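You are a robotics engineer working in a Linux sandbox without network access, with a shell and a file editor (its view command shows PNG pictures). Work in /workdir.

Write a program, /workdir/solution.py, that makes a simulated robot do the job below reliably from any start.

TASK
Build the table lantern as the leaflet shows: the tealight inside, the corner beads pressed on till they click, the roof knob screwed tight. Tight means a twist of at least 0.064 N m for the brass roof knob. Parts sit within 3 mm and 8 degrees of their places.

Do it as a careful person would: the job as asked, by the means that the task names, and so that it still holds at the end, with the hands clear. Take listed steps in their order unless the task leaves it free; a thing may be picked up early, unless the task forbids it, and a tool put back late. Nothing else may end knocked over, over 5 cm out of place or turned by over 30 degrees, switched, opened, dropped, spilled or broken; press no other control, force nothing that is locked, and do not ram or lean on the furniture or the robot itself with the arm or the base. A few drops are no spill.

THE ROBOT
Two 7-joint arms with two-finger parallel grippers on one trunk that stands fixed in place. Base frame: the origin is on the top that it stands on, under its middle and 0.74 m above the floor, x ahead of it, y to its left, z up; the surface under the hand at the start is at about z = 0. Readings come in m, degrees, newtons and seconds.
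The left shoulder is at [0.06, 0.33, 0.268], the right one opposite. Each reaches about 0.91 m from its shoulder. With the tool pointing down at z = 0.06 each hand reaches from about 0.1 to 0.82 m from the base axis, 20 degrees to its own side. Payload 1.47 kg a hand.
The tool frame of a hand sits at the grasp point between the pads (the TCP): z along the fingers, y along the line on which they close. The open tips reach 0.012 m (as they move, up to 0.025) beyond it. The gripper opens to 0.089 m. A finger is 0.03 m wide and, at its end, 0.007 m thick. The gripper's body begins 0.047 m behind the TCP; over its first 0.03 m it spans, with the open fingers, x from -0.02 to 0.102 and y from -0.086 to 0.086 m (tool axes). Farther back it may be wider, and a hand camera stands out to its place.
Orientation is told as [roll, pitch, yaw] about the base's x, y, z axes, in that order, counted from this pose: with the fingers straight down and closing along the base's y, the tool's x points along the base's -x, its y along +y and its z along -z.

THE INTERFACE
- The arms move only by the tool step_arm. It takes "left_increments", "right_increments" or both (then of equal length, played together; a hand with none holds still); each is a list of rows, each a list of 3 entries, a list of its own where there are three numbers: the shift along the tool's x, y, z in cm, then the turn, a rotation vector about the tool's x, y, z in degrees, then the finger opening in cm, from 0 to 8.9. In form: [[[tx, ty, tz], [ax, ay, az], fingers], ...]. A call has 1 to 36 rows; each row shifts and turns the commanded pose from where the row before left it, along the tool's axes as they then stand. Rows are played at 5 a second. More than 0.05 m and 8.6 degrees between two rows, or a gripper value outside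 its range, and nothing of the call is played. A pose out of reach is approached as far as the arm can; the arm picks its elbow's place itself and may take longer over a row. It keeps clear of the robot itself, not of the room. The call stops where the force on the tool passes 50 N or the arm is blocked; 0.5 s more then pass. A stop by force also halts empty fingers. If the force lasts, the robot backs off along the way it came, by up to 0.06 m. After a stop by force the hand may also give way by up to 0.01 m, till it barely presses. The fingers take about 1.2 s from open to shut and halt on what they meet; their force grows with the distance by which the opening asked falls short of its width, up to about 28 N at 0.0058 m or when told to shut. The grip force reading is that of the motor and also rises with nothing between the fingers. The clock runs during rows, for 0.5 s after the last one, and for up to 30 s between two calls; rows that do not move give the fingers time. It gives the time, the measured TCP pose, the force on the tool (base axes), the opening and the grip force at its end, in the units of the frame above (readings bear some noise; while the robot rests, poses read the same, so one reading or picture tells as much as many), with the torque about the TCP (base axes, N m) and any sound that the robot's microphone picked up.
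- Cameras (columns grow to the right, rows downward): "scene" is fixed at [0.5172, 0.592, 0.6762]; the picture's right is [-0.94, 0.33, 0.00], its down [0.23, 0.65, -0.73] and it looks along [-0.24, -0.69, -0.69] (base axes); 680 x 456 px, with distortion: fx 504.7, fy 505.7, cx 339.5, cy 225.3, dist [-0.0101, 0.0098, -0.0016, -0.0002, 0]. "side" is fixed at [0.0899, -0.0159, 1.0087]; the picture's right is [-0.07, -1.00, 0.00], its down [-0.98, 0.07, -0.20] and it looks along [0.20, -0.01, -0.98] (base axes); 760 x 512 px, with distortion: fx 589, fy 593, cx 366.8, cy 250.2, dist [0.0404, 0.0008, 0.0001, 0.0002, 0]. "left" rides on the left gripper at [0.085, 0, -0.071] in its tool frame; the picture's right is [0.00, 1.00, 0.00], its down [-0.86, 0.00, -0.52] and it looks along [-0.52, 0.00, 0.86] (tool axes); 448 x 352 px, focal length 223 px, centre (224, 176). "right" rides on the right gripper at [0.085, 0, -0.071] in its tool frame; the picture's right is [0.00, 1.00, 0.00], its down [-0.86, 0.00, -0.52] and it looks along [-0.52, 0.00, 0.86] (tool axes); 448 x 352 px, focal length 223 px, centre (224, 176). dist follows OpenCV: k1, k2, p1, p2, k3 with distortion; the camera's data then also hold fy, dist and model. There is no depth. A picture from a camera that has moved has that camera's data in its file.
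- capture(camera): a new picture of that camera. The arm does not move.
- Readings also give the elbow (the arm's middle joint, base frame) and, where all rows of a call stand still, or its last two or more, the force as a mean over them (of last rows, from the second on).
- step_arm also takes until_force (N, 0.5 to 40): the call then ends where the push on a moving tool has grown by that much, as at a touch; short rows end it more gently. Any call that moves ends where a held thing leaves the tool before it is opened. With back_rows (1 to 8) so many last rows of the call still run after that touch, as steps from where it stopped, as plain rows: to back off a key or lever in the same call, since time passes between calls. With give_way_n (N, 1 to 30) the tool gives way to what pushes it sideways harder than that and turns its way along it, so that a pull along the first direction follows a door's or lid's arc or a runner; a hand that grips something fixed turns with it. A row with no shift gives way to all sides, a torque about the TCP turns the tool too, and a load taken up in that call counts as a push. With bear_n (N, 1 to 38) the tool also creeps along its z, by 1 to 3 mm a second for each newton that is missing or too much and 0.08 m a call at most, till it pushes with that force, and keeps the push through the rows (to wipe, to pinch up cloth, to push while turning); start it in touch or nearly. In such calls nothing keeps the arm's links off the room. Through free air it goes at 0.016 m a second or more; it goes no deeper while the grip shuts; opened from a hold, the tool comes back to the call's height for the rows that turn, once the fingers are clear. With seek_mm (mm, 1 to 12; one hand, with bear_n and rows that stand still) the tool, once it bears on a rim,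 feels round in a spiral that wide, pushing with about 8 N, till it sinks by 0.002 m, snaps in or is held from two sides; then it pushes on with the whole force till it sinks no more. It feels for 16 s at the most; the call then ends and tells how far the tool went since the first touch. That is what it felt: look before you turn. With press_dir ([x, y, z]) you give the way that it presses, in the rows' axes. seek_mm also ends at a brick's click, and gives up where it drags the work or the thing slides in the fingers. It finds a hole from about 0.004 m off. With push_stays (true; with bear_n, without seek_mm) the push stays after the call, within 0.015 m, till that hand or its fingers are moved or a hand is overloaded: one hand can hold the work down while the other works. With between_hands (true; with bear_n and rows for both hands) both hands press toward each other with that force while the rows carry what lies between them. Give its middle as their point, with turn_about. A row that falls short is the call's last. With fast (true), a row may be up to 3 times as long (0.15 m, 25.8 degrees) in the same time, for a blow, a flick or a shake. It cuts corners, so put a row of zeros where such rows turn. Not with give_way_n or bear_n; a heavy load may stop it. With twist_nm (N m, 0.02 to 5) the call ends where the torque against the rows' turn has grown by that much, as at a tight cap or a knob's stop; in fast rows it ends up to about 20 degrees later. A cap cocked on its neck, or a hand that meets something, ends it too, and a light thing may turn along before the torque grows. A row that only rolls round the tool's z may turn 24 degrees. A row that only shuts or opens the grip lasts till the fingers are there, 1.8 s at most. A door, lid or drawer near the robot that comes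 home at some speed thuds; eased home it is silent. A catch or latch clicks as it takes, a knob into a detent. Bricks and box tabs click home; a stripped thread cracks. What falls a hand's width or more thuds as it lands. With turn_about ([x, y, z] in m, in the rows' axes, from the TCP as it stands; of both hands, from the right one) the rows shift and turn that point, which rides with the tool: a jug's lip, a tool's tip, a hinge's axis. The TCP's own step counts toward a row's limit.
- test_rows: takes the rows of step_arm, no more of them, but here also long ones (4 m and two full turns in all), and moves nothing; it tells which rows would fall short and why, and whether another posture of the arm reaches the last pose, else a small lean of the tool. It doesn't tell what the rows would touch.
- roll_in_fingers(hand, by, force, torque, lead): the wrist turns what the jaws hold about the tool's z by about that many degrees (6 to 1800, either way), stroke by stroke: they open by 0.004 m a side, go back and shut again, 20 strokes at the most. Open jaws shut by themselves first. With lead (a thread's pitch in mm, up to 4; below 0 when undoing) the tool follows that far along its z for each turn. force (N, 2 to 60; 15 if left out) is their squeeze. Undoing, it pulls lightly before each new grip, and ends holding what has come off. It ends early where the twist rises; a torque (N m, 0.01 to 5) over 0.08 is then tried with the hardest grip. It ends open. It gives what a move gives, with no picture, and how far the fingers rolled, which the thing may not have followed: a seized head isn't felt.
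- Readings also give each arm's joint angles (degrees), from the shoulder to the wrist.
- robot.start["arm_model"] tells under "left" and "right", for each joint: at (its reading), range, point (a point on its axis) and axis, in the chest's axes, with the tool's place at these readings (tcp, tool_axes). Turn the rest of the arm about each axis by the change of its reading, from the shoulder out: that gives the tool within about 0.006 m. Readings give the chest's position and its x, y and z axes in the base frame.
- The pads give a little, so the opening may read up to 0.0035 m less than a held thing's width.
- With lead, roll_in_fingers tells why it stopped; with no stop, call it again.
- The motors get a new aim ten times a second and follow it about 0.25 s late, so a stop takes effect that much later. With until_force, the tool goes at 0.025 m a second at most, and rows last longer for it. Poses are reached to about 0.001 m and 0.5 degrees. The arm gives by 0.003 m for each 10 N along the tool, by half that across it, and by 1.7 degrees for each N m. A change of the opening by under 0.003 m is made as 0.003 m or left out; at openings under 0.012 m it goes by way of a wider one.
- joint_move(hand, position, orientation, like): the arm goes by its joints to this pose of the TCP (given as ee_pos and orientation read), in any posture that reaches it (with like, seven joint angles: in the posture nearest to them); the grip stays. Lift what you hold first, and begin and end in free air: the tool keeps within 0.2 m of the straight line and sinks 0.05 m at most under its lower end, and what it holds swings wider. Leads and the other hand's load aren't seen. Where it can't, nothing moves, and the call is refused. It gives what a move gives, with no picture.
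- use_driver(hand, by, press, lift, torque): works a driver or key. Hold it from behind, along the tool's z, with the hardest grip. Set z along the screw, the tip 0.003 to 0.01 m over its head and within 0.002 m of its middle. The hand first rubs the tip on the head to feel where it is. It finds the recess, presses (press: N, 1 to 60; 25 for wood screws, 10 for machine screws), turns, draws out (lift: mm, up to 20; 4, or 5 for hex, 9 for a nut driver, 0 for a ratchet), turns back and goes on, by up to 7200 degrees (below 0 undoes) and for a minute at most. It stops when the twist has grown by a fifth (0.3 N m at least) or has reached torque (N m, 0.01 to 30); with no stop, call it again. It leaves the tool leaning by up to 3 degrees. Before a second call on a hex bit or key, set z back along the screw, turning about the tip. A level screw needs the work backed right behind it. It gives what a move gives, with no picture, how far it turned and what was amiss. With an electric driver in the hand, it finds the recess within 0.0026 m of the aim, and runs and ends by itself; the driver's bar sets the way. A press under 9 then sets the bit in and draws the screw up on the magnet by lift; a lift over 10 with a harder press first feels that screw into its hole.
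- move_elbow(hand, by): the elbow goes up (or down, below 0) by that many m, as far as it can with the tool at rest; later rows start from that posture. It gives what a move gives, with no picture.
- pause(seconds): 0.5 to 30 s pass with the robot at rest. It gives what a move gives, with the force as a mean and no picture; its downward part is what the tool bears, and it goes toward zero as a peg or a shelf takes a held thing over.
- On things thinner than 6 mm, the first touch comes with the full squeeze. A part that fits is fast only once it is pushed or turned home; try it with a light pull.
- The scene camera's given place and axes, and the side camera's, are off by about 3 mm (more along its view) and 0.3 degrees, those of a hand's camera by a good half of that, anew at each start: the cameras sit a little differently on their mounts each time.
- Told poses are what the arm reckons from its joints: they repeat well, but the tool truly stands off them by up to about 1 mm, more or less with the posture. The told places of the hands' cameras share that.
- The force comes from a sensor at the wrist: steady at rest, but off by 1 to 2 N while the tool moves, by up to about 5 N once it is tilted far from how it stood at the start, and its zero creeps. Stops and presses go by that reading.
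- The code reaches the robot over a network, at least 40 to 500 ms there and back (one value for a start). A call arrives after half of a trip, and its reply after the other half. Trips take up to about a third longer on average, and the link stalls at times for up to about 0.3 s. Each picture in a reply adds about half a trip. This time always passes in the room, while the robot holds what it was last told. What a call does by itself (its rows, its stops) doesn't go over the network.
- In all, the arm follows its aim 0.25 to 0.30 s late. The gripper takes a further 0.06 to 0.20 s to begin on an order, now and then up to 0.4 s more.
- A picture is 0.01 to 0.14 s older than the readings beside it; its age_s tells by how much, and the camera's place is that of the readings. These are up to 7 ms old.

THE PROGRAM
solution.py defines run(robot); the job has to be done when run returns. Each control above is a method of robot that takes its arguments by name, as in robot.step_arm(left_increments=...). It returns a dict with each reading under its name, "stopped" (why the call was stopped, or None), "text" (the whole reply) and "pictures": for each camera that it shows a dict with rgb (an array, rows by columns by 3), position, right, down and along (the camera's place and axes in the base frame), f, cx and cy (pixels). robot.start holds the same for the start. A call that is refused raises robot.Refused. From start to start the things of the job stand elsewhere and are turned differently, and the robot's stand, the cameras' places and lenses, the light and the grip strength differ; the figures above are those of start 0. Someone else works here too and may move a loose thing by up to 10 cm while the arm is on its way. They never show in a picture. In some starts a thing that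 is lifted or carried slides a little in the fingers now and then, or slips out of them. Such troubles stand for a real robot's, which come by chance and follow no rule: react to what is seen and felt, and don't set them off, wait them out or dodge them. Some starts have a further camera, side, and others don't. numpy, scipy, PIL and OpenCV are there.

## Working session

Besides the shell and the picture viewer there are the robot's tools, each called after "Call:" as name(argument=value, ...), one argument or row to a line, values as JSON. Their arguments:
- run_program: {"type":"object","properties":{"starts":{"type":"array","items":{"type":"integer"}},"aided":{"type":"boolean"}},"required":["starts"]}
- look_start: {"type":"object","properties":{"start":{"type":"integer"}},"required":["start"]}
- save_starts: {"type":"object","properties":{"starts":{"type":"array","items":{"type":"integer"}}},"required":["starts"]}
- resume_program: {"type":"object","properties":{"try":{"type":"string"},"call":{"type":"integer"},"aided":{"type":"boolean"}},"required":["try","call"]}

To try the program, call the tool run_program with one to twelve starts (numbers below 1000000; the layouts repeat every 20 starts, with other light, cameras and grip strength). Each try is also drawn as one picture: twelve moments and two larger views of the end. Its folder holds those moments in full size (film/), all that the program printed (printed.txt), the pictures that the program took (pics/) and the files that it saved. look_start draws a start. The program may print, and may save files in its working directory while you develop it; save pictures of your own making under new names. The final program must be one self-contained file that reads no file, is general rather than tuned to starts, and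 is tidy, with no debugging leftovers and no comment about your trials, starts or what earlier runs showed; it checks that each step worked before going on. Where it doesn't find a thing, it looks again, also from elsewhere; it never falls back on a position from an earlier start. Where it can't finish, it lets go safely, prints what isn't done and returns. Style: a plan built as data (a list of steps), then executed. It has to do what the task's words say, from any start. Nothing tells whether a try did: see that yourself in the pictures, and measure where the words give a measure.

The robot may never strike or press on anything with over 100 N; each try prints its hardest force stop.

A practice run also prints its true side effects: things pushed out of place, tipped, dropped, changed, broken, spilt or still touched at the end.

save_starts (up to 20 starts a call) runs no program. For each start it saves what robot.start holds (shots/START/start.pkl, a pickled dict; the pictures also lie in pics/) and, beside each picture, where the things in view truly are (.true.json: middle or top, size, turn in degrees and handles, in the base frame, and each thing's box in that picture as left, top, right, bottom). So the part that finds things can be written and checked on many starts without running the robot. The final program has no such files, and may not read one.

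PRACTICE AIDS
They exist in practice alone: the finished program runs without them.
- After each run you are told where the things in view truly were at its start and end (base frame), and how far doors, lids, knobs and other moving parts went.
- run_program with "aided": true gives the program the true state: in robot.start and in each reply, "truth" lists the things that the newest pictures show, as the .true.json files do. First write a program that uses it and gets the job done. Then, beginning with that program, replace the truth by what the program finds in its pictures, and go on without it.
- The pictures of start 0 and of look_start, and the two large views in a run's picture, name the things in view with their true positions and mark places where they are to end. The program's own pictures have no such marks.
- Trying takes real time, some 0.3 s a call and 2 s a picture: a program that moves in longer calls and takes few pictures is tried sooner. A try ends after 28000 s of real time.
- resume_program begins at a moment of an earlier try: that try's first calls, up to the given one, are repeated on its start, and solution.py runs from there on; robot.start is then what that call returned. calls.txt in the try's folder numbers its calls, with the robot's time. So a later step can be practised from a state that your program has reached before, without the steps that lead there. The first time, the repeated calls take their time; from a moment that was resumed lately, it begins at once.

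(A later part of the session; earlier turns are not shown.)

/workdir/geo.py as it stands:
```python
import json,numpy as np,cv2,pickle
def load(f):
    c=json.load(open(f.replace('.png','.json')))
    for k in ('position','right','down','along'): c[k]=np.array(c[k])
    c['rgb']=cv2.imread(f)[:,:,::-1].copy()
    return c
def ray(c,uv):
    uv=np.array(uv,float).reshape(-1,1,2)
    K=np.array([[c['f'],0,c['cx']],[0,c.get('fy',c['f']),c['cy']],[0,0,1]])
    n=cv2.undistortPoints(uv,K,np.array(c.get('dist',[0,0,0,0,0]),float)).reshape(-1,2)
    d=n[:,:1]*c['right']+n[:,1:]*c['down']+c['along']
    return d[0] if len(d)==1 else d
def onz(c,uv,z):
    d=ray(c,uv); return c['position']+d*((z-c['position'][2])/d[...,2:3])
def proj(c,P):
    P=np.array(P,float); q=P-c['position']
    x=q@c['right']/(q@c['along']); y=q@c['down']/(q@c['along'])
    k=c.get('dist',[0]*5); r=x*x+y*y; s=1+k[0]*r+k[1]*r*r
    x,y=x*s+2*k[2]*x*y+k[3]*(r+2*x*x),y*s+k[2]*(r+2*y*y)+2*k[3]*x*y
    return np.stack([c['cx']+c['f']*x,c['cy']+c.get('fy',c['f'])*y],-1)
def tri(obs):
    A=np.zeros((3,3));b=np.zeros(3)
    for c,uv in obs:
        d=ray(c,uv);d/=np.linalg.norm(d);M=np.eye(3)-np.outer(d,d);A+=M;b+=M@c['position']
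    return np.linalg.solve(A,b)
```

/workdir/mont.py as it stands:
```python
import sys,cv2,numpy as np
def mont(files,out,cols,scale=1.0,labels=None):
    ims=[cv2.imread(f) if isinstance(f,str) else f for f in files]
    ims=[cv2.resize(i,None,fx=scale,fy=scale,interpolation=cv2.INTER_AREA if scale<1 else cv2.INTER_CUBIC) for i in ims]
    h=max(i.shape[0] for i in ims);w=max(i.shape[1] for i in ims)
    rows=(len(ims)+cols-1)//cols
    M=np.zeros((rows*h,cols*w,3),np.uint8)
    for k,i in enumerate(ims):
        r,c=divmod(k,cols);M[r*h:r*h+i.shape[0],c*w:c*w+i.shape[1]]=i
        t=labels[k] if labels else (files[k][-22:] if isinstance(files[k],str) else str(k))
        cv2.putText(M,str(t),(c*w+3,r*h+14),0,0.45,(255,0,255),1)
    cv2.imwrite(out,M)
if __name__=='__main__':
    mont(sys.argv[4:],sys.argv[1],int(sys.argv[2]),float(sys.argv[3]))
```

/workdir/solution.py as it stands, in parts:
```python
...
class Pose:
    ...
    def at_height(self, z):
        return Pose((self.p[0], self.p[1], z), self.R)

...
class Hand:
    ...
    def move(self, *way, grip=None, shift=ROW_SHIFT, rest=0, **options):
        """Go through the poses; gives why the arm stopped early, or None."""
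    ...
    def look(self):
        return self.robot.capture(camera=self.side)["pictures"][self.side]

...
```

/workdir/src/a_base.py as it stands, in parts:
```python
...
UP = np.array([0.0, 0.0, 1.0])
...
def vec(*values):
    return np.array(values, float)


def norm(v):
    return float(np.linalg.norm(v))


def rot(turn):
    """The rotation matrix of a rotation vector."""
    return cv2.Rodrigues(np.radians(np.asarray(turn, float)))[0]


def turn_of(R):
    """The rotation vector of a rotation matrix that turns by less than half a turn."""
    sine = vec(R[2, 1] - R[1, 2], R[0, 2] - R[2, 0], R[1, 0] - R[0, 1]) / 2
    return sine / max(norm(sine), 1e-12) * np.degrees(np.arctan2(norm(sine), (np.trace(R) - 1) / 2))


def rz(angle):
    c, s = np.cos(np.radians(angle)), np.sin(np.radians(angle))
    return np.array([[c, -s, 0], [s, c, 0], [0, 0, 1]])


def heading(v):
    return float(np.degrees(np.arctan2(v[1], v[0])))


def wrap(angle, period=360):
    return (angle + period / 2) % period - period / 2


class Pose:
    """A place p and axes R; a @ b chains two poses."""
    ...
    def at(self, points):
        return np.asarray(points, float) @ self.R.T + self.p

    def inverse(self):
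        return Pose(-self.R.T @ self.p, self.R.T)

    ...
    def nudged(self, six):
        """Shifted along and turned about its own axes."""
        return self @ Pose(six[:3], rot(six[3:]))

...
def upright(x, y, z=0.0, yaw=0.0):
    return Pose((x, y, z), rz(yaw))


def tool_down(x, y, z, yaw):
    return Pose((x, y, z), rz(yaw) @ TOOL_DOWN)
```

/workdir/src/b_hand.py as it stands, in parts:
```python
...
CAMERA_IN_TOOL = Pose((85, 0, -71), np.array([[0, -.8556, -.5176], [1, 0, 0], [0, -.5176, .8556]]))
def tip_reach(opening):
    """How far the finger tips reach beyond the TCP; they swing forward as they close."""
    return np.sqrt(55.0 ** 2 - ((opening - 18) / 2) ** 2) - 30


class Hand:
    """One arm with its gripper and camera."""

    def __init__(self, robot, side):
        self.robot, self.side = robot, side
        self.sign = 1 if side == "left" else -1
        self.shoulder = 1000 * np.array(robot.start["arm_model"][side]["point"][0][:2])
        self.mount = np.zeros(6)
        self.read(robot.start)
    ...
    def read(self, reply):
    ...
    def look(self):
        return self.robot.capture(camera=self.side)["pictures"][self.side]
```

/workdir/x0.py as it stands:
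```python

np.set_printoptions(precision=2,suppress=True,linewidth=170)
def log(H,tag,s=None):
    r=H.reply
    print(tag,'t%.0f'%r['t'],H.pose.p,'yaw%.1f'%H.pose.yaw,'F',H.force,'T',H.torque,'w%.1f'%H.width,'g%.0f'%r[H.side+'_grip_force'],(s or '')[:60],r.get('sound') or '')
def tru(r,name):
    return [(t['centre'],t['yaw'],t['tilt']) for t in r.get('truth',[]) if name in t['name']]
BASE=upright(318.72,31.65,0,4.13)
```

View /workdir/v/a.png

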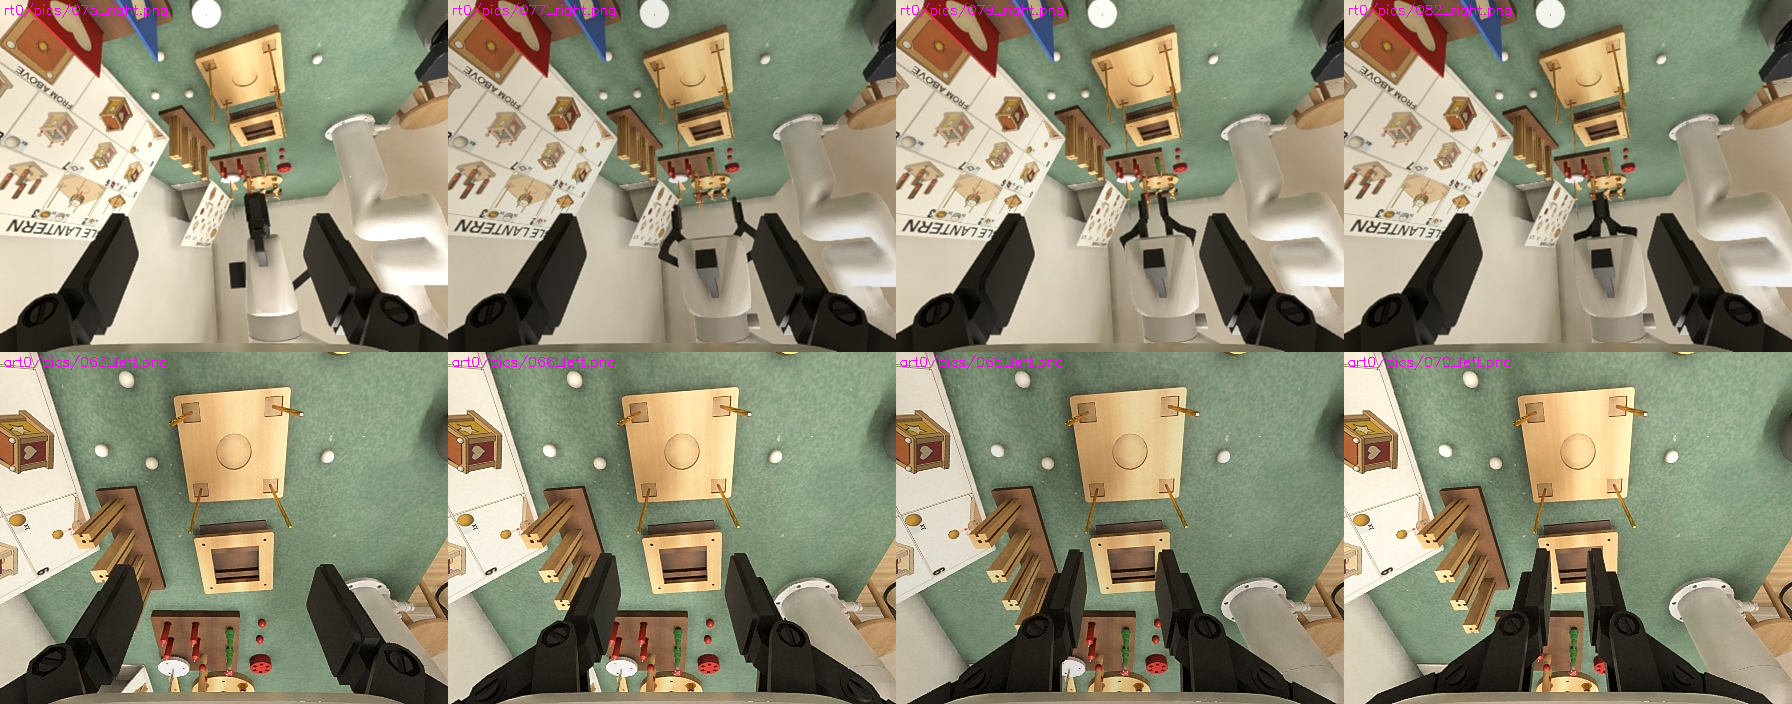

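```bash
cd /workdir && grep -l "test_rows" e*.py; tail -22 e3.py; tail -12 runs/005_start0/printed.txt | cut -c1-200; cat runs/005_start0/pics/072_left.json; sed -n 1,40p lib0.py
```

```text
e3.py
    Z=[0,0,0]
    for i in range(3): raw([[Z,Z,8.9]])
    for i in range(8): raw([[[0.02,0,0],Z,8.9]])
    for i in range(8): raw([[[-0.02,0,0],Z,8.9]])
    for i in range(6): raw([[[0,0.05,0],Z,8.9]])
    for i in range(6): raw([[[0,-0.05,0],Z,8.9]])
    for i in range(5): raw([[Z,[0.1,0,0],8.9]])
    for i in range(3): raw([[[0,0,1],Z,8.9]])
    for i in range(3): raw([[[0,0,-1],Z,8.9]])
    for i in range(3): raw([[[0,0,0.1],Z,8.9]]*10,until_force=3)
    for i in range(3): raw([[[0,0,-1],Z,8.9]]+[[Z,Z,8.9]]*2)
    r=robot.pause(seconds=1);print(r['text'])
    # gripper seen from the other hand
    Rr.to([0.33,-0.17,0.33],rpy(0,0,90)@Rot.from_euler('y',-45,degrees=True).as_matrix())
    for g in (8.9,6,4,2,0):
        r=L.go([(L.p,None)],grip=g);print(g,L.width,r['t'],r['left_grip_force']);L.look()
    L.to([0.33,0.08,0.25],rpy(0,0,0),grip=8.9);Rr.look()
    L.to([0.33,0.08,0.25],rpy(0,0,90));Rr.look()
    L.go([(L.p,None)],grip=2);Rr.look()
    L.go([(L.p,None)],grip=0);Rr.look()
    print(Rr.p,Rr.o)
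    print(robot.test_rows(left_increments=[[[0,0,10],Z,8.9],[[-50,0,0],Z,8.9]]))
right_grip_force: 0.1
right_joint angles: [62.1, -53.1, -41.7, 143.5, -32.3, 82.6, -141.4]
right_elbow: [-0.0081, -0.533, 0.4751]
chest position: [-0.0001, 0.0001, 0.268]
chest axes: [[1.0, 0.0, 0.0], [0.0, 1.0, 0.0], [0.0, 0.0, 1.0]]
8.9 0.0888 55.9 0.2
6 0.06 57.4 0.1
4 0.0401 58.7 0.1
2 0.0199 60.2 0.1
0 0.0 61.5 22.9
[ 0.3336 -0.1884  0.319 ] [6.0, -38.8, 73.2]
{'stopped': None, 'text': 'every row is in reach', 'every row is in reach': '', 'pictures': {}}
{"position": [0.3297, -0.0358, 0.3198], "right": [-1.0, -0.0034, -0.0075], "down": [-0.0067, 0.8575, 0.5145], "along": [0.0045, 0.5145, -0.8575], "f": 223.2, "cx": 224.0, "cy": 176.0, "age_s": 0.042}import numpy as np, cv2, time
from scipy.spatial.transform import Rotation as Rot
R0=np.diag([-1.,1,-1])
def rpy(r=0,p=0,y=0): return Rot.from_euler('xyz',[r,p,y],degrees=True).as_matrix()@R0
class Arm:
    def __init__(s,robot,side):
        s.robot=robot;s.side=side;s.take(robot.start);s.grip=s.width*100;s.grip=min(s.grip,8.9)
    def take(s,r):
        s.r=r;s.p=np.array(r[s.side+'_ee_pos']);s.o=r[s.side+'_orientation'];s.R=rpy(*s.o);s.width=r[s.side+'_width'];s.f=np.array(r[s.side+'_force'])
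    def rows(s,way,grip=None,step=0.045,turn=8.0):
        p,R=s.p.copy(),s.R.copy();out=[]
        g=s.grip if grip is None else grip
        for q,Q in way:
            q=np.array(q,float)
            if Q is None: Q=R
            rv=Rot.from_matrix(R.T@Q).as_rotvec()
            n=int(max(1,np.ceil(np.linalg.norm(q-p)/step),np.ceil(np.degrees(np.linalg.norm(rv))/turn)))
            d=(q-p)/n
            for i in range(n):
                out.append([(R.T@d*100).tolist(),np.degrees(rv/n).tolist(),g])
                R=R@Rot.from_rotvec(rv/n).as_matrix()
            p=q
        return out
    def go(s,way,grip=None,step=0.045,turn=8.0,**k):
        rows=s.rows(way,grip,step,turn)
        if grip is not None:s.grip=grip
        for i in range(0,len(rows),36):
            r=s.robot.step_arm(**{s.side+'_increments':rows[i:i+36]},**k);s.take(r)
            if r['stopped']:print('STOP',r['stopped']);break
        return r
    def to(s,p,R=None,**k): return s.go([(p,R)],**k)
    def look(s): return s.robot.capture(camera=s.side)['pictures'][s.side]
CAM=np.array([0.085,0,-0.071]);AL=np.array([-0.5176,0,0.8556])
def view(target,R,dist): return np.array(target)-R@AL*dist-R@CAM
```

```bash
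cd /workdir && cat >> src/a_base.py <<'EOF'


# A solid is an array of boxes; each box is its middle, its three axes and its half sizes.

def box(xs, ys, zs):
    ends = np.array([xs, ys, zs], float)
    return np.vstack([ends.mean(1), np.eye(3), abs(ends[:, 1] - ends[:, 0]) / 2])[None]


def column(radius, zs):
    slab = box((-.97 * radius, .97 * radius), (-.45 * radius, .45 * radius), zs)
    return around(slab, 4, 45)


def placed(rows, pose):
    """Boxes or edges taken to a pose: the first row is a point, all but the last are directions."""
    rows = rows.copy()
    rows[:, :-1] = rows[:, :-1] @ pose.R.T
    rows[:, 0] += pose.p
    return rows


def around(rows, count=4, step=90):
    return np.concatenate([placed(rows, upright(0, 0, 0, step * k)) for k in range(count)])


def clearance(solid, other):
    """The gap between two solids, below zero where they overlap."""
    a, b = np.broadcast_arrays(solid[:, None], other[None])
    ways = np.cross(a[:, :, 1:4, None], b[:, :, None, 1:4]).reshape(*a.shape[:2], 9, 3)
    ways = np.concatenate([a[:, :, 1:4], b[:, :, 1:4], ways], 2)
    length = np.linalg.norm(ways, axis=3)
    gaps = abs(ways @ (b - a)[:, :, 0, :, None])
    for c in (a, b):
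        gaps -= abs(ways @ c[:, :, 1:4].swapaxes(2, 3)) @ c[:, :, 4, :, None]
    return np.where(length > .01, gaps[..., 0] / np.maximum(length, .01), -np.inf).max(2).min()


def hidden(points, eye, solid):
    """Which points the solid hides from the eye."""
    axes, half = solid[:, 1:4], solid[:, 4]
    start = np.einsum("bij,bj->bi", axes, eye - solid[:, 0])
    way = np.einsum("bij,pj->pbi", axes, points - eye) + 1e-9
    a, b = (-half - start) / way, (half - start) / way
    enter, leave = np.minimum(a, b).max(2), np.maximum(a, b).min(2)
    short_of_point = 1 - 3 / np.linalg.norm(points - eye, axis=1)[:, None]
    return ((enter < leave) & (leave > 0) & (enter < short_of_point)).any(1)
EOF
cat > t1.py <<'EOF'
exec(open('src/a_base.py').read());exec(open('src/b_hand.py').read())
from geo import load
from mont import mont
def gripper(w):
    tip,half=tip_reach(w),w/2
    finger=np.concatenate([box((-16,16),(half,half+8),(tip-22,tip)),
                           box((-16,16),(half,half+15),(tip-42,tip-22)),
                           box((-18,18),(max(half-8,0),half+28),(tip-58,tip-42)),
                           box((-18,18),(0,.25*w+65),(-85,tip-58))])
    return np.concatenate([around(finger,2,180),box((-22,22),(-58,58),(-85,-55)),box((-45,45),(-60,60),(-250,-85)),box((68,103),(-18,18),(-110,-47)),box((-75,-40),(-18,18),(-130,-85))])
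def draw(im,c,solid,k):
    cam=Pose(c['position']*1000,np.array([c['right'],c['down'],c['along']]).T).inverse()
    import itertools
    S=np.array(list(itertools.product((-1,1),repeat=3)))
    for b in solid:
        q=cam.at(b[0]+(S*b[4])@b[1:4]);u=(q[:,:2]/q[:,2:]*c['f']+[224,176])*k
        for i in range(8):
            for j in range(i):
                if abs(S[i]-S[j]).sum()==2 and min(q[i,2],q[j,2])>5: cv2.line(im,tuple(u[i].astype(int).tolist()),tuple(u[j].astype(int).tolist()),(0,0,255),1)
    return im
ims=[]
for n,yaw,w in (('075',0,89),('077',90,89),('079',90,20),('082',90,0)):
    c=load(f'runs/005_start0/pics/{n}_right.png');im=cv2.resize(c['rgb'][:,:,::-1],None,fx=3,fy=3,interpolation=cv2.INTER_CUBIC)
    ims.append(draw(im,c,placed(gripper(w),tool_down(330,80,250,yaw)),3)[528:,540:1212])
for n,w in (('063',89),('068',40),('070',20)):
    c=load(f'runs/005_start0/pics/{n}_left.png');im=cv2.resize(c['rgb'][:,:,::-1],None,fx=3,fy=3,interpolation=cv2.INTER_CUBIC)
    cam=Pose(c['position']*1000,np.array([c['right'],c['down'],c['along']]).T)
    ims.append(draw(im,c,placed(gripper(w)[:9],cam@CAMERA_IN_TOOL.inverse()),3)[528:,:672])
mont(ims,'v/a.png',4,.7)
EOF
python3 t1.py
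```

```text
(no output)
```

View /workdir/v/a.png

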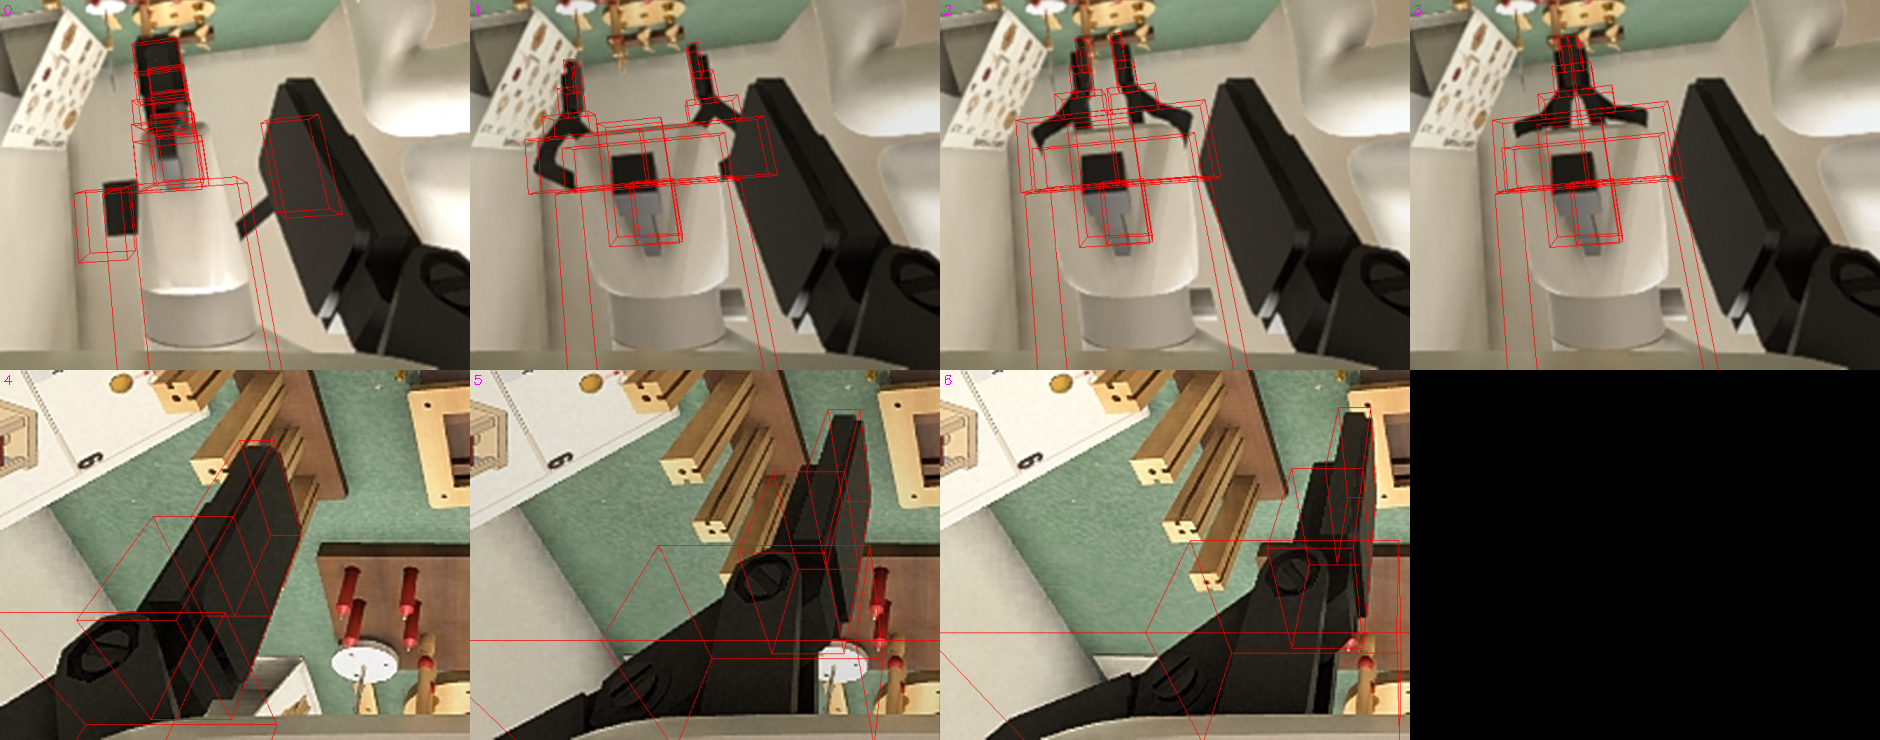

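```bash
cd /workdir && python3 - <<'EOF'
s=open('src/b_hand.py').read()
s=s.replace('''class Hand:''','''def gripper(opening):
    """The gripper with its camera as a solid in the tool's frame."""
    tip, half = tip_reach(opening), opening / 2
    finger = np.concatenate([box((-16, 16), (half, half + 7.5), (tip - 22, tip)),
                             box((-16, 16), (half, half + 14), (tip - 42, tip - 22)),
                             box((-18, 18), (max(half - 8, .7 * half), half + 28), (tip - 58, tip - 42)),
                             box((-18, 18), (.6 * half, .25 * opening + 65), (-85, tip - 58))])
    return np.concatenate([around(finger, 2, 180),
                           box((-24, 24), (-52, 52), (-85, -47)),
                           box((-45, 45), (-55, 55), (-250, -85)),
                           box((-62, -35), (-18, 18), (-122, -80)),
                           box((68, 103), (-20, 20), (-110, -47))])


class Hand:''')
s=s.replace('''        return self.robot.capture(camera=self.side)["pictures"][self.side]''','''        return View(self, self.robot.capture(camera=self.side)["pictures"][self.side])''')
open('src/b_hand.py','w').write(s)
EOF
cat > src/c_view.py <<'EOF'


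# ---------------------------------------------------------------- measuring by edges

# An edge sample is a point, its direction with the thing's inside to the left, and a tint:
# the mix of red, green and blue in which the inside is the brighter, or ANY.
ANY, REDDER, YELLOWER = (0, 0, 0), (1, 0, 0), (0, 0, -1)


def line(a, b, tint, step=3.0):
    a, b = vec(*a), vec(*b)
    count = max(2, int(norm(b - a) / step))
    points = a + (np.arange(count)[:, None] + .5) / count * (b - a)
    return np.stack(np.broadcast_arrays(points, (b - a) / norm(b - a), vec(*tint)), 1)


def ring(middle, radius, tint, count=24, axes=np.eye(3)):
    angles = np.arange(count) * 2 * np.pi / count
    out = np.stack([np.cos(angles), np.sin(angles), 0 * angles], 1)
    return np.stack(np.broadcast_arrays(vec(*middle) + radius * out @ axes.T,
                                        np.cross(UP, out) @ axes.T, vec(*tint)), 1)


def square(half, z, tint, trim=1.0, step=3.0):
    return around(line((half, trim - half, z), (half, half - trim, z), tint, step))


def hole(edges):
    return edges * vec(1, -1, 1)[:, None]


def flanks(eye, x, y, radius, zs, tint, step=4.0):
    """The two sides of an upright cylinder as the eye sees it."""
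    across = rz(heading(eye - (x, y, 0)))[:, 1] * radius
    low, high = vec(x, y, zs[0]), vec(x, y, zs[1])
    return np.concatenate([line(low + across, high + across, tint, step),
                           line(high - across, low - across, tint, step)])


def ball(eye, middle, radius, tint):
    """The outline of a ball as the eye sees it."""
    toward = (eye - middle) / norm(eye - middle)
    across = rz(heading(toward))[:, 1]
    return ring(middle, radius * (1 + .5 * (radius / norm(eye - middle)) ** 2), tint, 28,
                np.stack([across, np.cross(toward, across), toward], 1))


class View:
    """A picture of a hand's camera."""

    def __init__(self, hand, picture):
        self.hand = hand
        self.image = picture["rgb"].astype(np.float32)
        u, _, v = np.linalg.svd(np.array([picture["right"], picture["down"], picture["along"]]).T)
        self.told = Pose(1000 * np.array(picture["position"]), u @ v)
        self.focal, self.middle = picture["f"], vec(picture["cx"] - .5, picture["cy"] - .5)
        self.tool = hand.pose
        self.fingers = placed(gripper(hand.width)[:8], hand.pose)

    @property
    def camera(self):
        return self.told.nudged(self.hand.mount)

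    def pixels(self, points, camera=None):
        seen = (camera or self.camera).inverse().at(points)
        return self.middle + self.focal * seen[..., :2] / np.maximum(seen[..., 2:], 1)

    def sees(self, points, blinds=None):
        """Which points are in the picture and not behind the fingers or the blinds."""
        pixels = self.pixels(points)
        inside = ((pixels > 3) & (pixels < vec(*self.image.shape[1::-1]) - (4, 18))).all(1)
        solid = self.fingers if blinds is None else np.concatenate([self.fingers, blinds])
        return inside & ~hidden(points, self.camera.p, solid)

    def match(self, edges, reach):
        """For each sample the nearest strong edge: its pixel, its normal and whether there is one."""
        pixels = self.pixels(edges[:, 0])
        along = self.pixels(edges[:, 0] + .1 * edges[:, 1]) - pixels
        along /= np.linalg.norm(along, axis=1)[:, None] + 1e-12
        out = along[:, ::-1] * (-1, 1)
        steps = np.arange(-reach - 1, reach + 1.01, .25)
        grid = (pixels[:, None, None] + steps[:, None, None] * out[:, None, None]
                + vec(-.8, 0, .8)[:, None] * along[:, None, None]).reshape(len(edges), -1, 2)
        profile = cv2.remap(self.image, grid.astype(np.float32), None, cv2.INTER_CUBIC,
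                            borderMode=cv2.BORDER_REPLICATE).reshape(len(edges), -1, 3, 3).mean(2)
        fall, steps = profile[:, :-6] - profile[:, 6:], steps[3:-3]
        strength = np.where(edges[:, 2].any(1)[:, None], np.einsum("psc,pc->ps", fall, edges[:, 2]),
                            .7 * np.linalg.norm(fall, axis=2))
        before, here, after = strength[:, :-2], strength[:, 1:-1], strength[:, 2:]
        peaks = np.where((here >= before) & (here > after), here, 0)
        best = np.arange(len(edges)), np.argmax(peaks * np.exp(-.5 * (steps[1:-1] / reach) ** 2), 1)
        bend = np.minimum(before[best] - 2 * here[best] + after[best], -1e-6)
        offset = steps[1:-1][best[1]] + np.clip((before[best] - after[best]) / bend / 8, -.25, .25)
        return pixels + offset[:, None] * out, out, peaks[best] > 8


def fit(edges_for, pose, views, spread, reaches=(4, 3, 2, 1.5), blinds=None, mount_spread=0):
    """Lays a thing's edges on the pictures.

    Gives its pose and the share of its visible edges that are where they belong. With a
    mount_spread it also learns how the camera sits on the hand.
    """
    spread = np.r_[spread, mount_spread * vec(1, 1, 1, .1, .1, .1), .3]
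    free = np.flatnonzero(spread)
    hand, x, share = views[0].hand, np.zeros(13), 0.0
    mount = hand.mount
    for reach in reaches:
        now, matches, visible = pose.nudged(x[:6]), [], 0
        for view in views:
            edges = edges_for(now.inverse().at(view.camera.p))
            edges = edges[view.sees(now.at(edges[:, 0]), blinds)]
            visible += len(edges)
            if len(edges):
                pixels, out, found = view.match(placed(edges, now), reach)
                matches.append((view, edges[found, 0], pixels[found], out[found]))
        if sum(len(match[1]) for match in matches) < 8:
            return pose, 0.0

        def misses(x):
            at = pose.nudged(x[:6])
            return x[12] + np.concatenate([
                ((view.pixels(at.at(points), view.told.nudged(mount + x[6:12])) - pixels) * out).sum(1)
                for view, points, pixels, out in matches])

        for _ in range(3):
            miss = misses(x)
            slope = np.stack([(misses(x + 1e-3 * np.eye(13)[k]) - miss) / 1e-3 for k in free], 1)
            weight = 2 / (1 + (4 * miss / reach) ** 2) ** 1.5
            prior = 1 / spread[free] ** 2
            x[free] -= np.linalg.solve(slope.T @ (slope * weight[:, None]) + np.diag(prior),
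                                       slope.T @ (weight * miss) + prior * x[free])
        hand.mount = mount + x[6:12]
        share = (abs(misses(x)) < .7).sum() / visible
    return pose.nudged(x[:6]), share
EOF
cat > src/d_parts.py <<'EOF'


# ---------------------------------------------------------------- the parts

# A part's frame lies in the middle of its underside, with z up.
ROD, ROD_TOP, BASE_TOP = 50.0, 132.0, 18.0
CORNERS = [(ROD, ROD), (-ROD, ROD), (-ROD, -ROD), (ROD, -ROD)]


def base_edges(eye):
    recess = placed(hole(square(10.8, BASE_TOP, REDDER, 2.5)), upright(ROD, ROD))
    rods = [flanks(eye, x, y, 2, (30, ROD_TOP - 6), YELLOWER) for x, y in CORNERS]
    return np.concatenate([square(69, BASE_TOP, REDDER, 7), around(recess),
                           hole(ring((0, 0, BASE_TOP), 23.4, REDDER, 36))] + rods)


def post_top(tint, z=100):
    """The end of a post; its grooves face -x and -y."""
    plain = line((10, -9, z), (10, 9, z), tint, 1.5)
    grooved = np.concatenate([line((-10, a, z), (-10, b, z), tint, 1.2) for a, b in ((9, 3), (-3, -9))]
                             + [line((-9, 2, z), (-7, 2, z), tint, .7), line((-7, -2, z), (-9, -2, z), tint, .7),
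                                line((-6, 1, z), (-6, -1, z), tint, .7)])
    return around(np.concatenate([plain, grooved]), 2)


def post_edges(eye):
    return np.concatenate([post_top(REDDER), hole(ring((0, 0, 100), 2.4, REDDER, 16))])


def frame_edges(eye):
    return np.concatenate([square(64, 9, REDDER, 6), hole(square(40, 9, REDDER, 4)),
                           around(hole(ring((ROD, ROD, 9), 2.5, REDDER, 12)))])
EOF
cat > dbg.py <<'EOF'
import glob,types,pickle,time
for f in sorted(glob.glob('/workdir/src/[a-f]_*.py')): exec(open(f).read())
from geo import load
from mont import mont
np.set_printoptions(precision=2,suppress=True,linewidth=170)
class FH:
    def __init__(s,mount=None): s.mount=np.zeros(6) if mount is None else np.array(mount,float)
def mkview(c,hand,width=88.9):
    if isinstance(c,str): c=load(c)
    hand.pose=Pose(1000*np.array(c['position']),np.array([c['right'],c['down'],c['along']]).T)@CAMERA_IN_TOOL.inverse();hand.width=width
    return View(hand,c)
def overlay(v,fn,pose,k=4,blinds=None,crop=12,gain=1):
    im=cv2.resize(np.clip(v.image[:,:,::-1]*gain,0,255).astype(np.uint8),None,fx=k,fy=k,interpolation=cv2.INTER_CUBIC)
    E=placed(fn(pose.inverse().at(v.camera.p)),pose);P0=v.pixels(E[:,0]);E=E[v.sees(E[:,0],blinds)]
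    if not len(E): return im[:50,:50]
    q,n,ok=v.match(E,1.5);P=v.pixels(E[:,0])
    for a,b,o in zip(P,q,ok): cv2.circle(im,tuple(np.round((a+.5)*k-.5).astype(int).tolist()),1,(255,0,0) if o and norm(a-b)<.7 else (0,0,255),-1)
    if crop is None: return im
    a=np.maximum((P.min(0)-crop)*k,0).astype(int);b=((P.max(0)+crop)*k).astype(int)
    return im[a[1]:b[1],a[0]:b[0]]
def six(p): return np.r_[p.p,turn_of(rz(-p.yaw)@p.R)[:2],wrap(p.yaw)]
EOF
cat > t2.py <<'EOF'
exec(open('dbg.py').read())
d='runs/004_start0/pics/';H=FH()
V=[mkview(d+n+'_left.png',H) for n in '004 006 009 011'.split()]
t=time.time();b,s=fit(base_edges,upright(319,32,0,4),V,(3,3,.5,.1,.1,2),(6,4,3,2,1.5,1.5),mount_spread=1.7);print(six(b),s,H.mount,time.time()-t)
for v in V:
    p,s=fit(base_edges,b,[v],(3,3,.5,.1,.1,2));print(six(p),s)
for n in '026 029 031'.split():
    v=mkview(d+n+'_left.png',H);p,s=fit(post_edges,upright(487,165,12,-85),[v],(3,3,.3,0,0,3));print(six(p),s)
for n in '016 019 021 024'.split():
    v=mkview(d+n+'_left.png',H);p,s=fit(frame_edges,upright(310,222,14,6),[v],(3,3,.3,0,0,3));print(six(p),s)
EOF
python3 t2.py
```

```text
[318.8   31.69  -0.25  -0.02  -0.03   4.04] 0.934322033898305 [-0.51  2.1  -2.01 -0.04  0.01  0.03] 0.33945465087890625
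[318.95  31.66  -0.25  -0.03  -0.05   3.99] 0.923728813559322
[318.76  31.69  -0.31  -0.02  -0.01   4.08] 0.9216101694915254
[318.68  31.66  -0.31  -0.01  -0.03   4.06] 0.972457627118644
[318.77  31.87  -0.14  -0.03  -0.02   4.03] 0.9152542372881356
[487.99 164.85  12.01   0.     0.   -84.83] 1.0
[487.34 165.21  12.04   0.     0.   -85.32] 1.0
[488.   164.57  12.03   0.     0.   -85.02] 1.0
[309.53 222.26  14.08   0.     0.     5.91] 0.9932432432432432
[309.93 222.74  14.03   0.     0.     5.87] 1.0
[310.18 222.09  14.52   0.     0.     5.93] 0.9864864864864865
[310.01 222.39  14.62   0.     0.     5.9 ] 1.0
```

```bash
cd /workdir && cat >> x0.py <<'EOF'
def six(p): return np.r_[p.p,turn_of(rz(-p.yaw)@p.R)[:2],wrap(p.yaw)]
def calib(H,base):
    V=[];az=heading(base.p[:2]-H.shoulder)
    for k,z in enumerate((260,170,260,170)):
        H.move(tool_down(base.p[0],base.p[1],z,az+H.sign*(45+90*k)));V.append(H.look())
    b,s=fit(base_edges,base,V,(3,3,.5,.1,.1,2),(8,6,4,3,2,1.5,1.5),mount_spread=1.7);print('calib',six(b),s,H.mount)
    return b
EOF
cat > e8.py <<'EOF'
def run(robot):
    L,R=Hand(robot,'left'),Hand(robot,'right')
    R.move(R.aim.at_height(380),tool_down(140,-640,380,-160))
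    base=calib(L,BASE)
    for k,(x,y,yaw) in enumerate(((478,272,-85),(483,219,5),(487,165,-85),(492,111,5))):
        p=upright(x,y,12,yaw);j=k
        g=tool_down(x,y,109,95 if k%2==0 else 185)
        L.move(L.aim.at_height(260),g.at_height(260),g.at_height(170),grip=36)
        p,s=fit(post_edges,p,[L.look()],(3,3,.3,0,0,3));print(six(p),s)
        g=tool_down(p.p[0],p.p[1],109,p.yaw+180)
        L.move(g.at_height(140),g);L.move(grip=0);off=L.pose.inverse()@p
        L.move(L.aim.at_height(250))
        c=(0,1,3,2)[k]
        def at(z): return base@upright(*CORNERS[c],z,90*c)@off.inverse()
        L.move(at(150),at(136))
        s=L.move(at(120),until_force=3,shift=4);s=s or L.move(at(10),until_force=5);log(L,'down',s)
        L.move(grip=36);L.move(L.aim.at_height(200))
    L.look()
    L.move(L.aim.at_height(380),tool_down(140,640,380,160))
    R.move(tool_down(320,-100,380,-90))
    base=calib(R,BASE)
    g=tool_down(414,-157,99,-90)
    R.move(R.aim.at_height(260),g.at_height(260),g.at_height(170),grip=30);R.look()
    R.move(g.at_height(130));R.look()
EOF
cat src/[a-d]_*.py x0.py e8.py > solution.py
```

```text
(no output)
```

Call:
run_program(
  starts=[0],
  aided=true,
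)

```text
start 0: the program ran to its end; ended at 127 s after 64 calls; force stops 0; side effects: none; picture: runs/012_start0/film.png
truly, at the start (base frame, m): lantern base middle [0.319, 0.032, 0.066], turned -86.0 degrees; brass tealight dish middle [0.204, -0.095, 0.007], turned -164.0 degrees; tealight middle [0.352, -0.096, 0.009], turned 9.0 degrees; grooved post middle [0.478, 0.272, 0.062], turned 95.0 degrees; grooved post middle [0.483, 0.219, 0.062], turned -175.0 degrees; grooved post middle [0.487, 0.165, 0.062], turned 95.0 degrees; grooved post middle [0.492, 0.111, 0.062], turned -175.0 degrees; red window panel middle [0.494, -0.157, 0.052], turned -90.0 degrees; yellow window panel middle [0.414, -0.273, 0.052], turned -90.0 degrees; green window panel middle [0.494, -0.273, 0.052], turned -90.0 degrees; blue window panel middle [0.414, -0.157, 0.052], turned -90.0 degrees; square frame middle [0.31, 0.222, 0.019], turned -84.0 degrees; copper roof middle [0.226, -0.233, 0.029], turned 30.0 degrees; white corner bead middle [0.499, 0.033, 0.008], turned 75.0 degrees; white corner bead middle [0.447, -0.049, 0.008], turned -39.0 degrees; white corner bead middle [0.189, 0.039, 0.008], turned 111.0 degrees
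truly, at the end (base frame, m): lantern base middle [0.318, 0.031, 0.066], turned -85.0 degrees; brass tealight dish middle [0.204, -0.095, 0.007], turned -164.0 degrees; tealight middle [0.352, -0.096, 0.009], turned 9.0 degrees; grooved post middle [0.364, 0.085, 0.064], turned -176.0 degrees; grooved post middle [0.264, 0.078, 0.064], turned -86.0 degrees; grooved post middle [0.372, -0.014, 0.064], turned 95.0 degrees; grooved post middle [0.272, -0.022, 0.064], turned 4.0 degrees; red window panel middle [0.494, -0.157, 0.052], turned -90.0 degrees; yellow window panel middle [0.414, -0.273, 0.052], turned -90.0 degrees; green window panel middle [0.494, -0.273, 0.052], turned -90.0 degrees; blue window panel middle [0.414, -0.157, 0.052], turned -90.0 degrees; square frame middle [0.31, 0.222, 0.019], turned -84.0 degrees; copper roof middle [0.226, -0.233, 0.029], turned 30.0 degrees; white corner bead middle [0.499, 0.033, 0.008], turned 75.0 degrees; white corner bead middle [0.447, -0.049, 0.008], turned -39.0 degrees; white corner bead middle [0.189, 0.039, 0.008], turned 111.0 degrees
calib [318.68  31.59  -0.24  -0.04  -0.01   4.01] 0.933792372881356 [-0.91  1.7  -2.15 -0.11  0.1   0.06]
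[478.42 272.37  11.98   0.     0.   -85.32] 0.875
down t35 [364.7  85.3 110.2] yaw-176.3 F [-0.2 -0.2  1.1] T [ 0.03 -0.07 -0.01] w19.9 g28 stopped in row 3 (left hand): the force on the tool changed  
[482.09 218.58  11.99   0.     0.     4.51] 1.0
down t53 [265.4  76.9 111. ] yaw-86.0 F [-0.1 -0.4  1. ] T [-0.01 -0.06  0.01] w19.9 g28 stopped in row 3 (left hand): the force on the tool changed  
[486.4  164.79  11.95   0.     0.   -85.02] 1.0
down t73 [371.9 -13.3 110.6] yaw-266.0 F [-0.7 -0.1  0.9] T [-0.02 -0.08  0.  ] w19.9 g28 stopped in row 3 (left hand): the force on the tool changed  
[489.99 112.05  11.99   0.     0.     5.57] 0.75
down t95 [272.8 -22.7 111.1] yaw3.9 F [-0.7  0.3  1. ] T [-0.06 -0.1   0.  ] w19.9 g28 stopped in row 3 (left hand): the force on the tool changed  
calib [319.19  31.53   0.     0.01  -0.09   4.82] 0.4888771186440678 [ 0.47  0.3   0.03 -0.03  0.04  0.02]
```

```bash
cd /workdir && python3 mont.py v/a.png 4 1 $(ls runs/012_start0/pics/*.png | tail -n 8); tail -8 runs/012_start0/calls.txt;ls runs/012_start0/pics/*.png | tail -n 8
```

```text
57 117.2 s step_arm
58 117.3 s capture
59 120.2 s step_arm
60 120.2 s capture
61 126.1 s step_arm
62 126.2 s capture
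63 127.0 s step_arm
64 127.1 s capture
runs/012_start0/pics/053_left.png
runs/012_start0/pics/064_left.png
runs/012_start0/pics/070_right.png
runs/012_start0/pics/072_right.png
runs/012_start0/pics/074_right.png
runs/012_start0/pics/077_right.png
runs/012_start0/pics/079_right.png
runs/012_start0/pics/082_right.png
```

View /workdir/v/a.png

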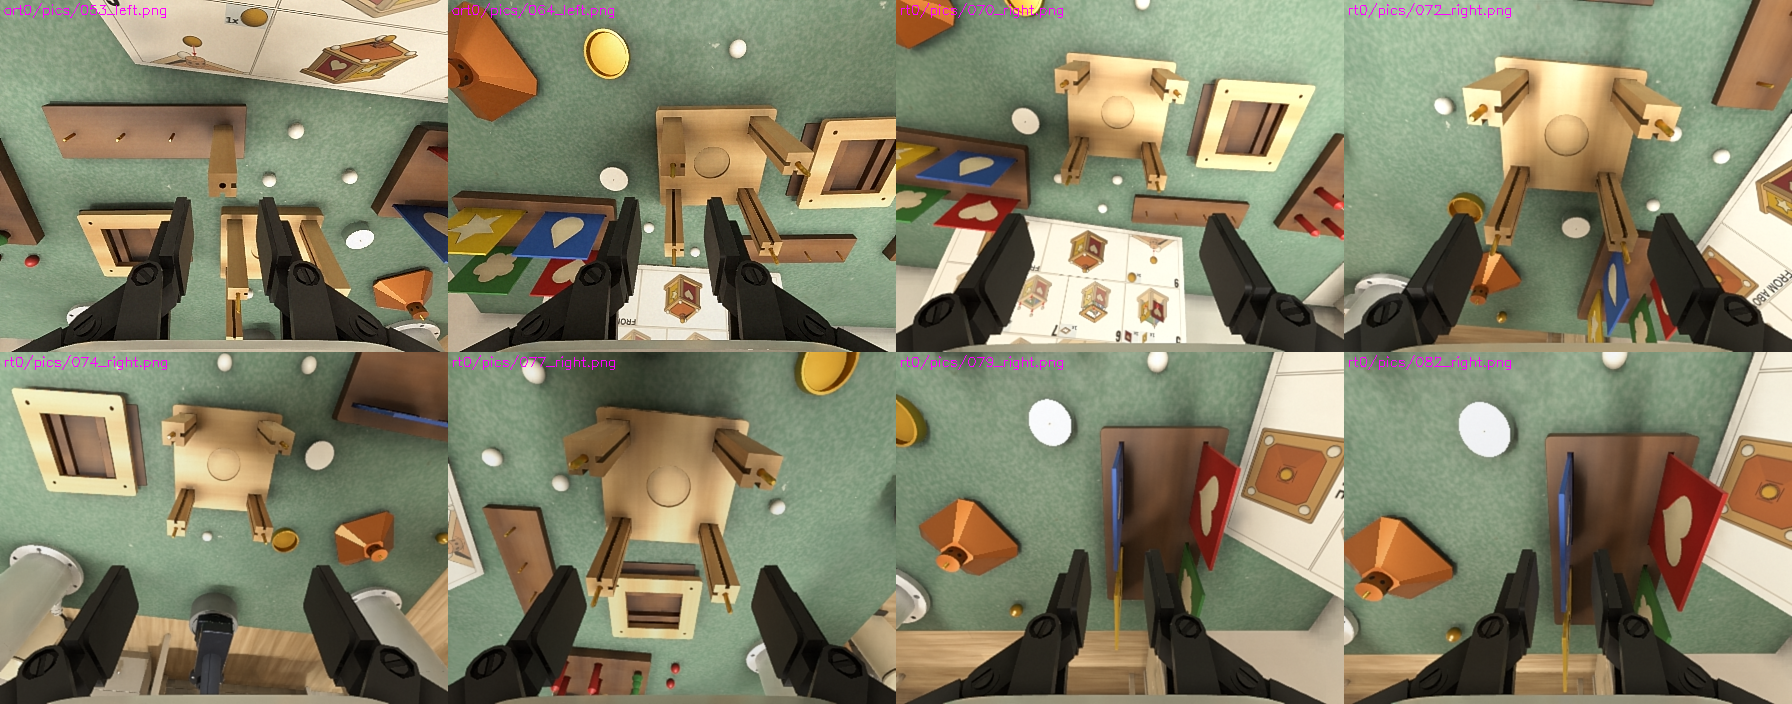

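```bash
cd /workdir && python3 - <<'EOF'
s=open('src/c_view.py').read()
s=s.replace('''def ball(eye''','''def outline(eye, block, tint, step=3.0):
    """The edges of a box that stand out against what lies behind it."""
    middle, half, edges = block[0, 0], block[0, 4], []
    for k in range(3):
        along, first, second = np.roll(np.eye(3), -k, 0)
        for a, b in ((first, second), (second, -first), (-first, -second), (-second, first)):
            corner = middle + (a + b) * half
            facing = [(eye - corner) @ side > 0 for side in (a, b)]
            if facing[0] != facing[1]:
                reach = along * (half - 1) * (1 if facing[0] else -1)
                edges.append(line(corner - reach, corner + reach, tint, step))
    return np.concatenate(edges)


def ball(eye''')
s=s.replace('''matches.append((view, edges[found, 0], pixels[found], out[found]))''','''matches.append((view, edges[found], pixels[found], out[found]))''')
s=s.replace('''            return x[12] + np.concatenate([
                ((view.pixels(at.at(points), view.told.nudged(mount + x[6:12])) - pixels) * out).sum(1)
                for view, points, pixels, out in matches])''','''            return np.concatenate([
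                ((view.pixels(at.at(edges[:, 0]), view.told.nudged(mount + x[6:12])) - pixels) * out).sum(1)
                + x[12] * edges[:, 2].any(1) for view, edges, pixels, out in matches])''')
open('src/c_view.py','w').write(s)
s=open('src/d_parts.py').read()
s=s.replace('''    return np.concatenate([post_top(REDDER), hole(ring((0, 0, 100), 2.4, REDDER, 16))])
''','''    sides = outline(eye, POST, ANY, 6)
    return np.concatenate([post_top(ANY), hole(ring((0, 0, 100), 2.4, REDDER, 16)), sides[sides[:, 0, 2] < 99.9]])


def panel_edges(eye):
    return outline(eye, PANEL, ANY)
''').replace('''def base_edges''','''POST = box((-10, 10), (-10, 10), (0, 100))
PANEL = box((-43.5, 43.5), (-1.5, 1.5), (0, 95))


def base_edges''')
open('src/d_parts.py','w').write(s)
EOF
cat > t3.py <<'EOF'
exec(open('dbg.py').read())
d='runs/012_start0/pics/';H=FH()
V=[mkview(d+n+'_right.png',H) for n in '070 072 074 077'.split()]
seats=[upright(*CORNERS[c],14,90*c) for c in range(4)]
b=upright(319,31.5,0,4.8)
bl=placed(np.concatenate([placed(POST,s) for s in seats]),b)
def lan(eye): return np.concatenate([base_edges(eye)]+[placed(post_edges(s.inverse().at(eye)),s) for s in seats])
for fn in (base_edges,lan):
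    H.mount=np.zeros(6)
    b1,s=fit(fn,b,V,(3,3,.5,.1,.1,2),(8,6,4,3,2,1.5,1.5),blinds=bl,mount_spread=1.7);print(six(b1),s,H.mount)
ims=[overlay(V[i],lan,b1,3,bl) for i in (1,3)]
for s in seats:
  for v in [V]+[[v] for v in V]:
    p,q=fit(post_edges,b1@s,v,(1,1,.1,.2,.2,2),(2,1.5),blinds=bl);print(six(s.inverse()@b1.inverse()@p@upright(0,0,100))[[0,1,5]],round(q,2),end='')
  print()
for n in ('079','082'):
    v=mkview(d+n+'_right.png',H,30)
    p,q=fit(panel_edges,upright(416.5,-157,4,-90)@Pose((0,0,0),rot((3,0,0))),[v],(2,2,.3,2,.1,1),(6,4,3,2,1.5),blinds=box((300,600),(-400,0),(0,16)));print(six(p),q);ims.append(overlay(v,panel_edges,p))
mont(ims,'v/a.png',4,.7)
EOF
python3 t3.py
```

```text
[319.2   31.53   0.01   0.    -0.08   4.82] 0.9166666666666666 [ 0.41  0.28  0.04 -0.03  0.05  0.02]
[319.13  31.58   0.05  -0.05  -0.15   4.87] 0.8795811518324608 [ 0.54 -0.    0.12 -0.06  0.02  0.01]
[-0.15 -0.1  -0.24] 0.9[ 0.19 -0.08  0.43] 0.89[-0.12 -0.13 -0.13] 0.92[-0.14 -0.05 -0.4 ] 0.95[-0.3  -0.04 -0.37] 0.86
[ 0.16  0.05 -0.56] 0.94[ 0.28 -0.17 -0.54] 0.94[ 0.1   0.18 -0.41] 0.95[ 0.08 -0.06 -0.82] 0.92[0.23 0.04 0.24] 0.94
[ 0.    0.   -0.94] 0.88[-0.11 -0.08 -0.83] 0.94[ 0.01  0.11 -0.95] 0.81[ 0.04 -0.15  0.08] 0.9[ 0.08  0.04 -0.97] 0.95
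[-0.05  0.12 -0.11] 0.77[-0.12  0.33  0.13] 0.85[-0.05  0.12 -0.17] 0.75[-0.13  0.24 -0.16] 0.76[ 0.01 -0.   -0.31] 0.73
[ 417.98 -157.19    4.06    3.46   -0.    -89.89] 0.9651162790697675
[ 418.23 -156.99    4.06    3.48    0.    -89.98] 0.8953488372093024
```

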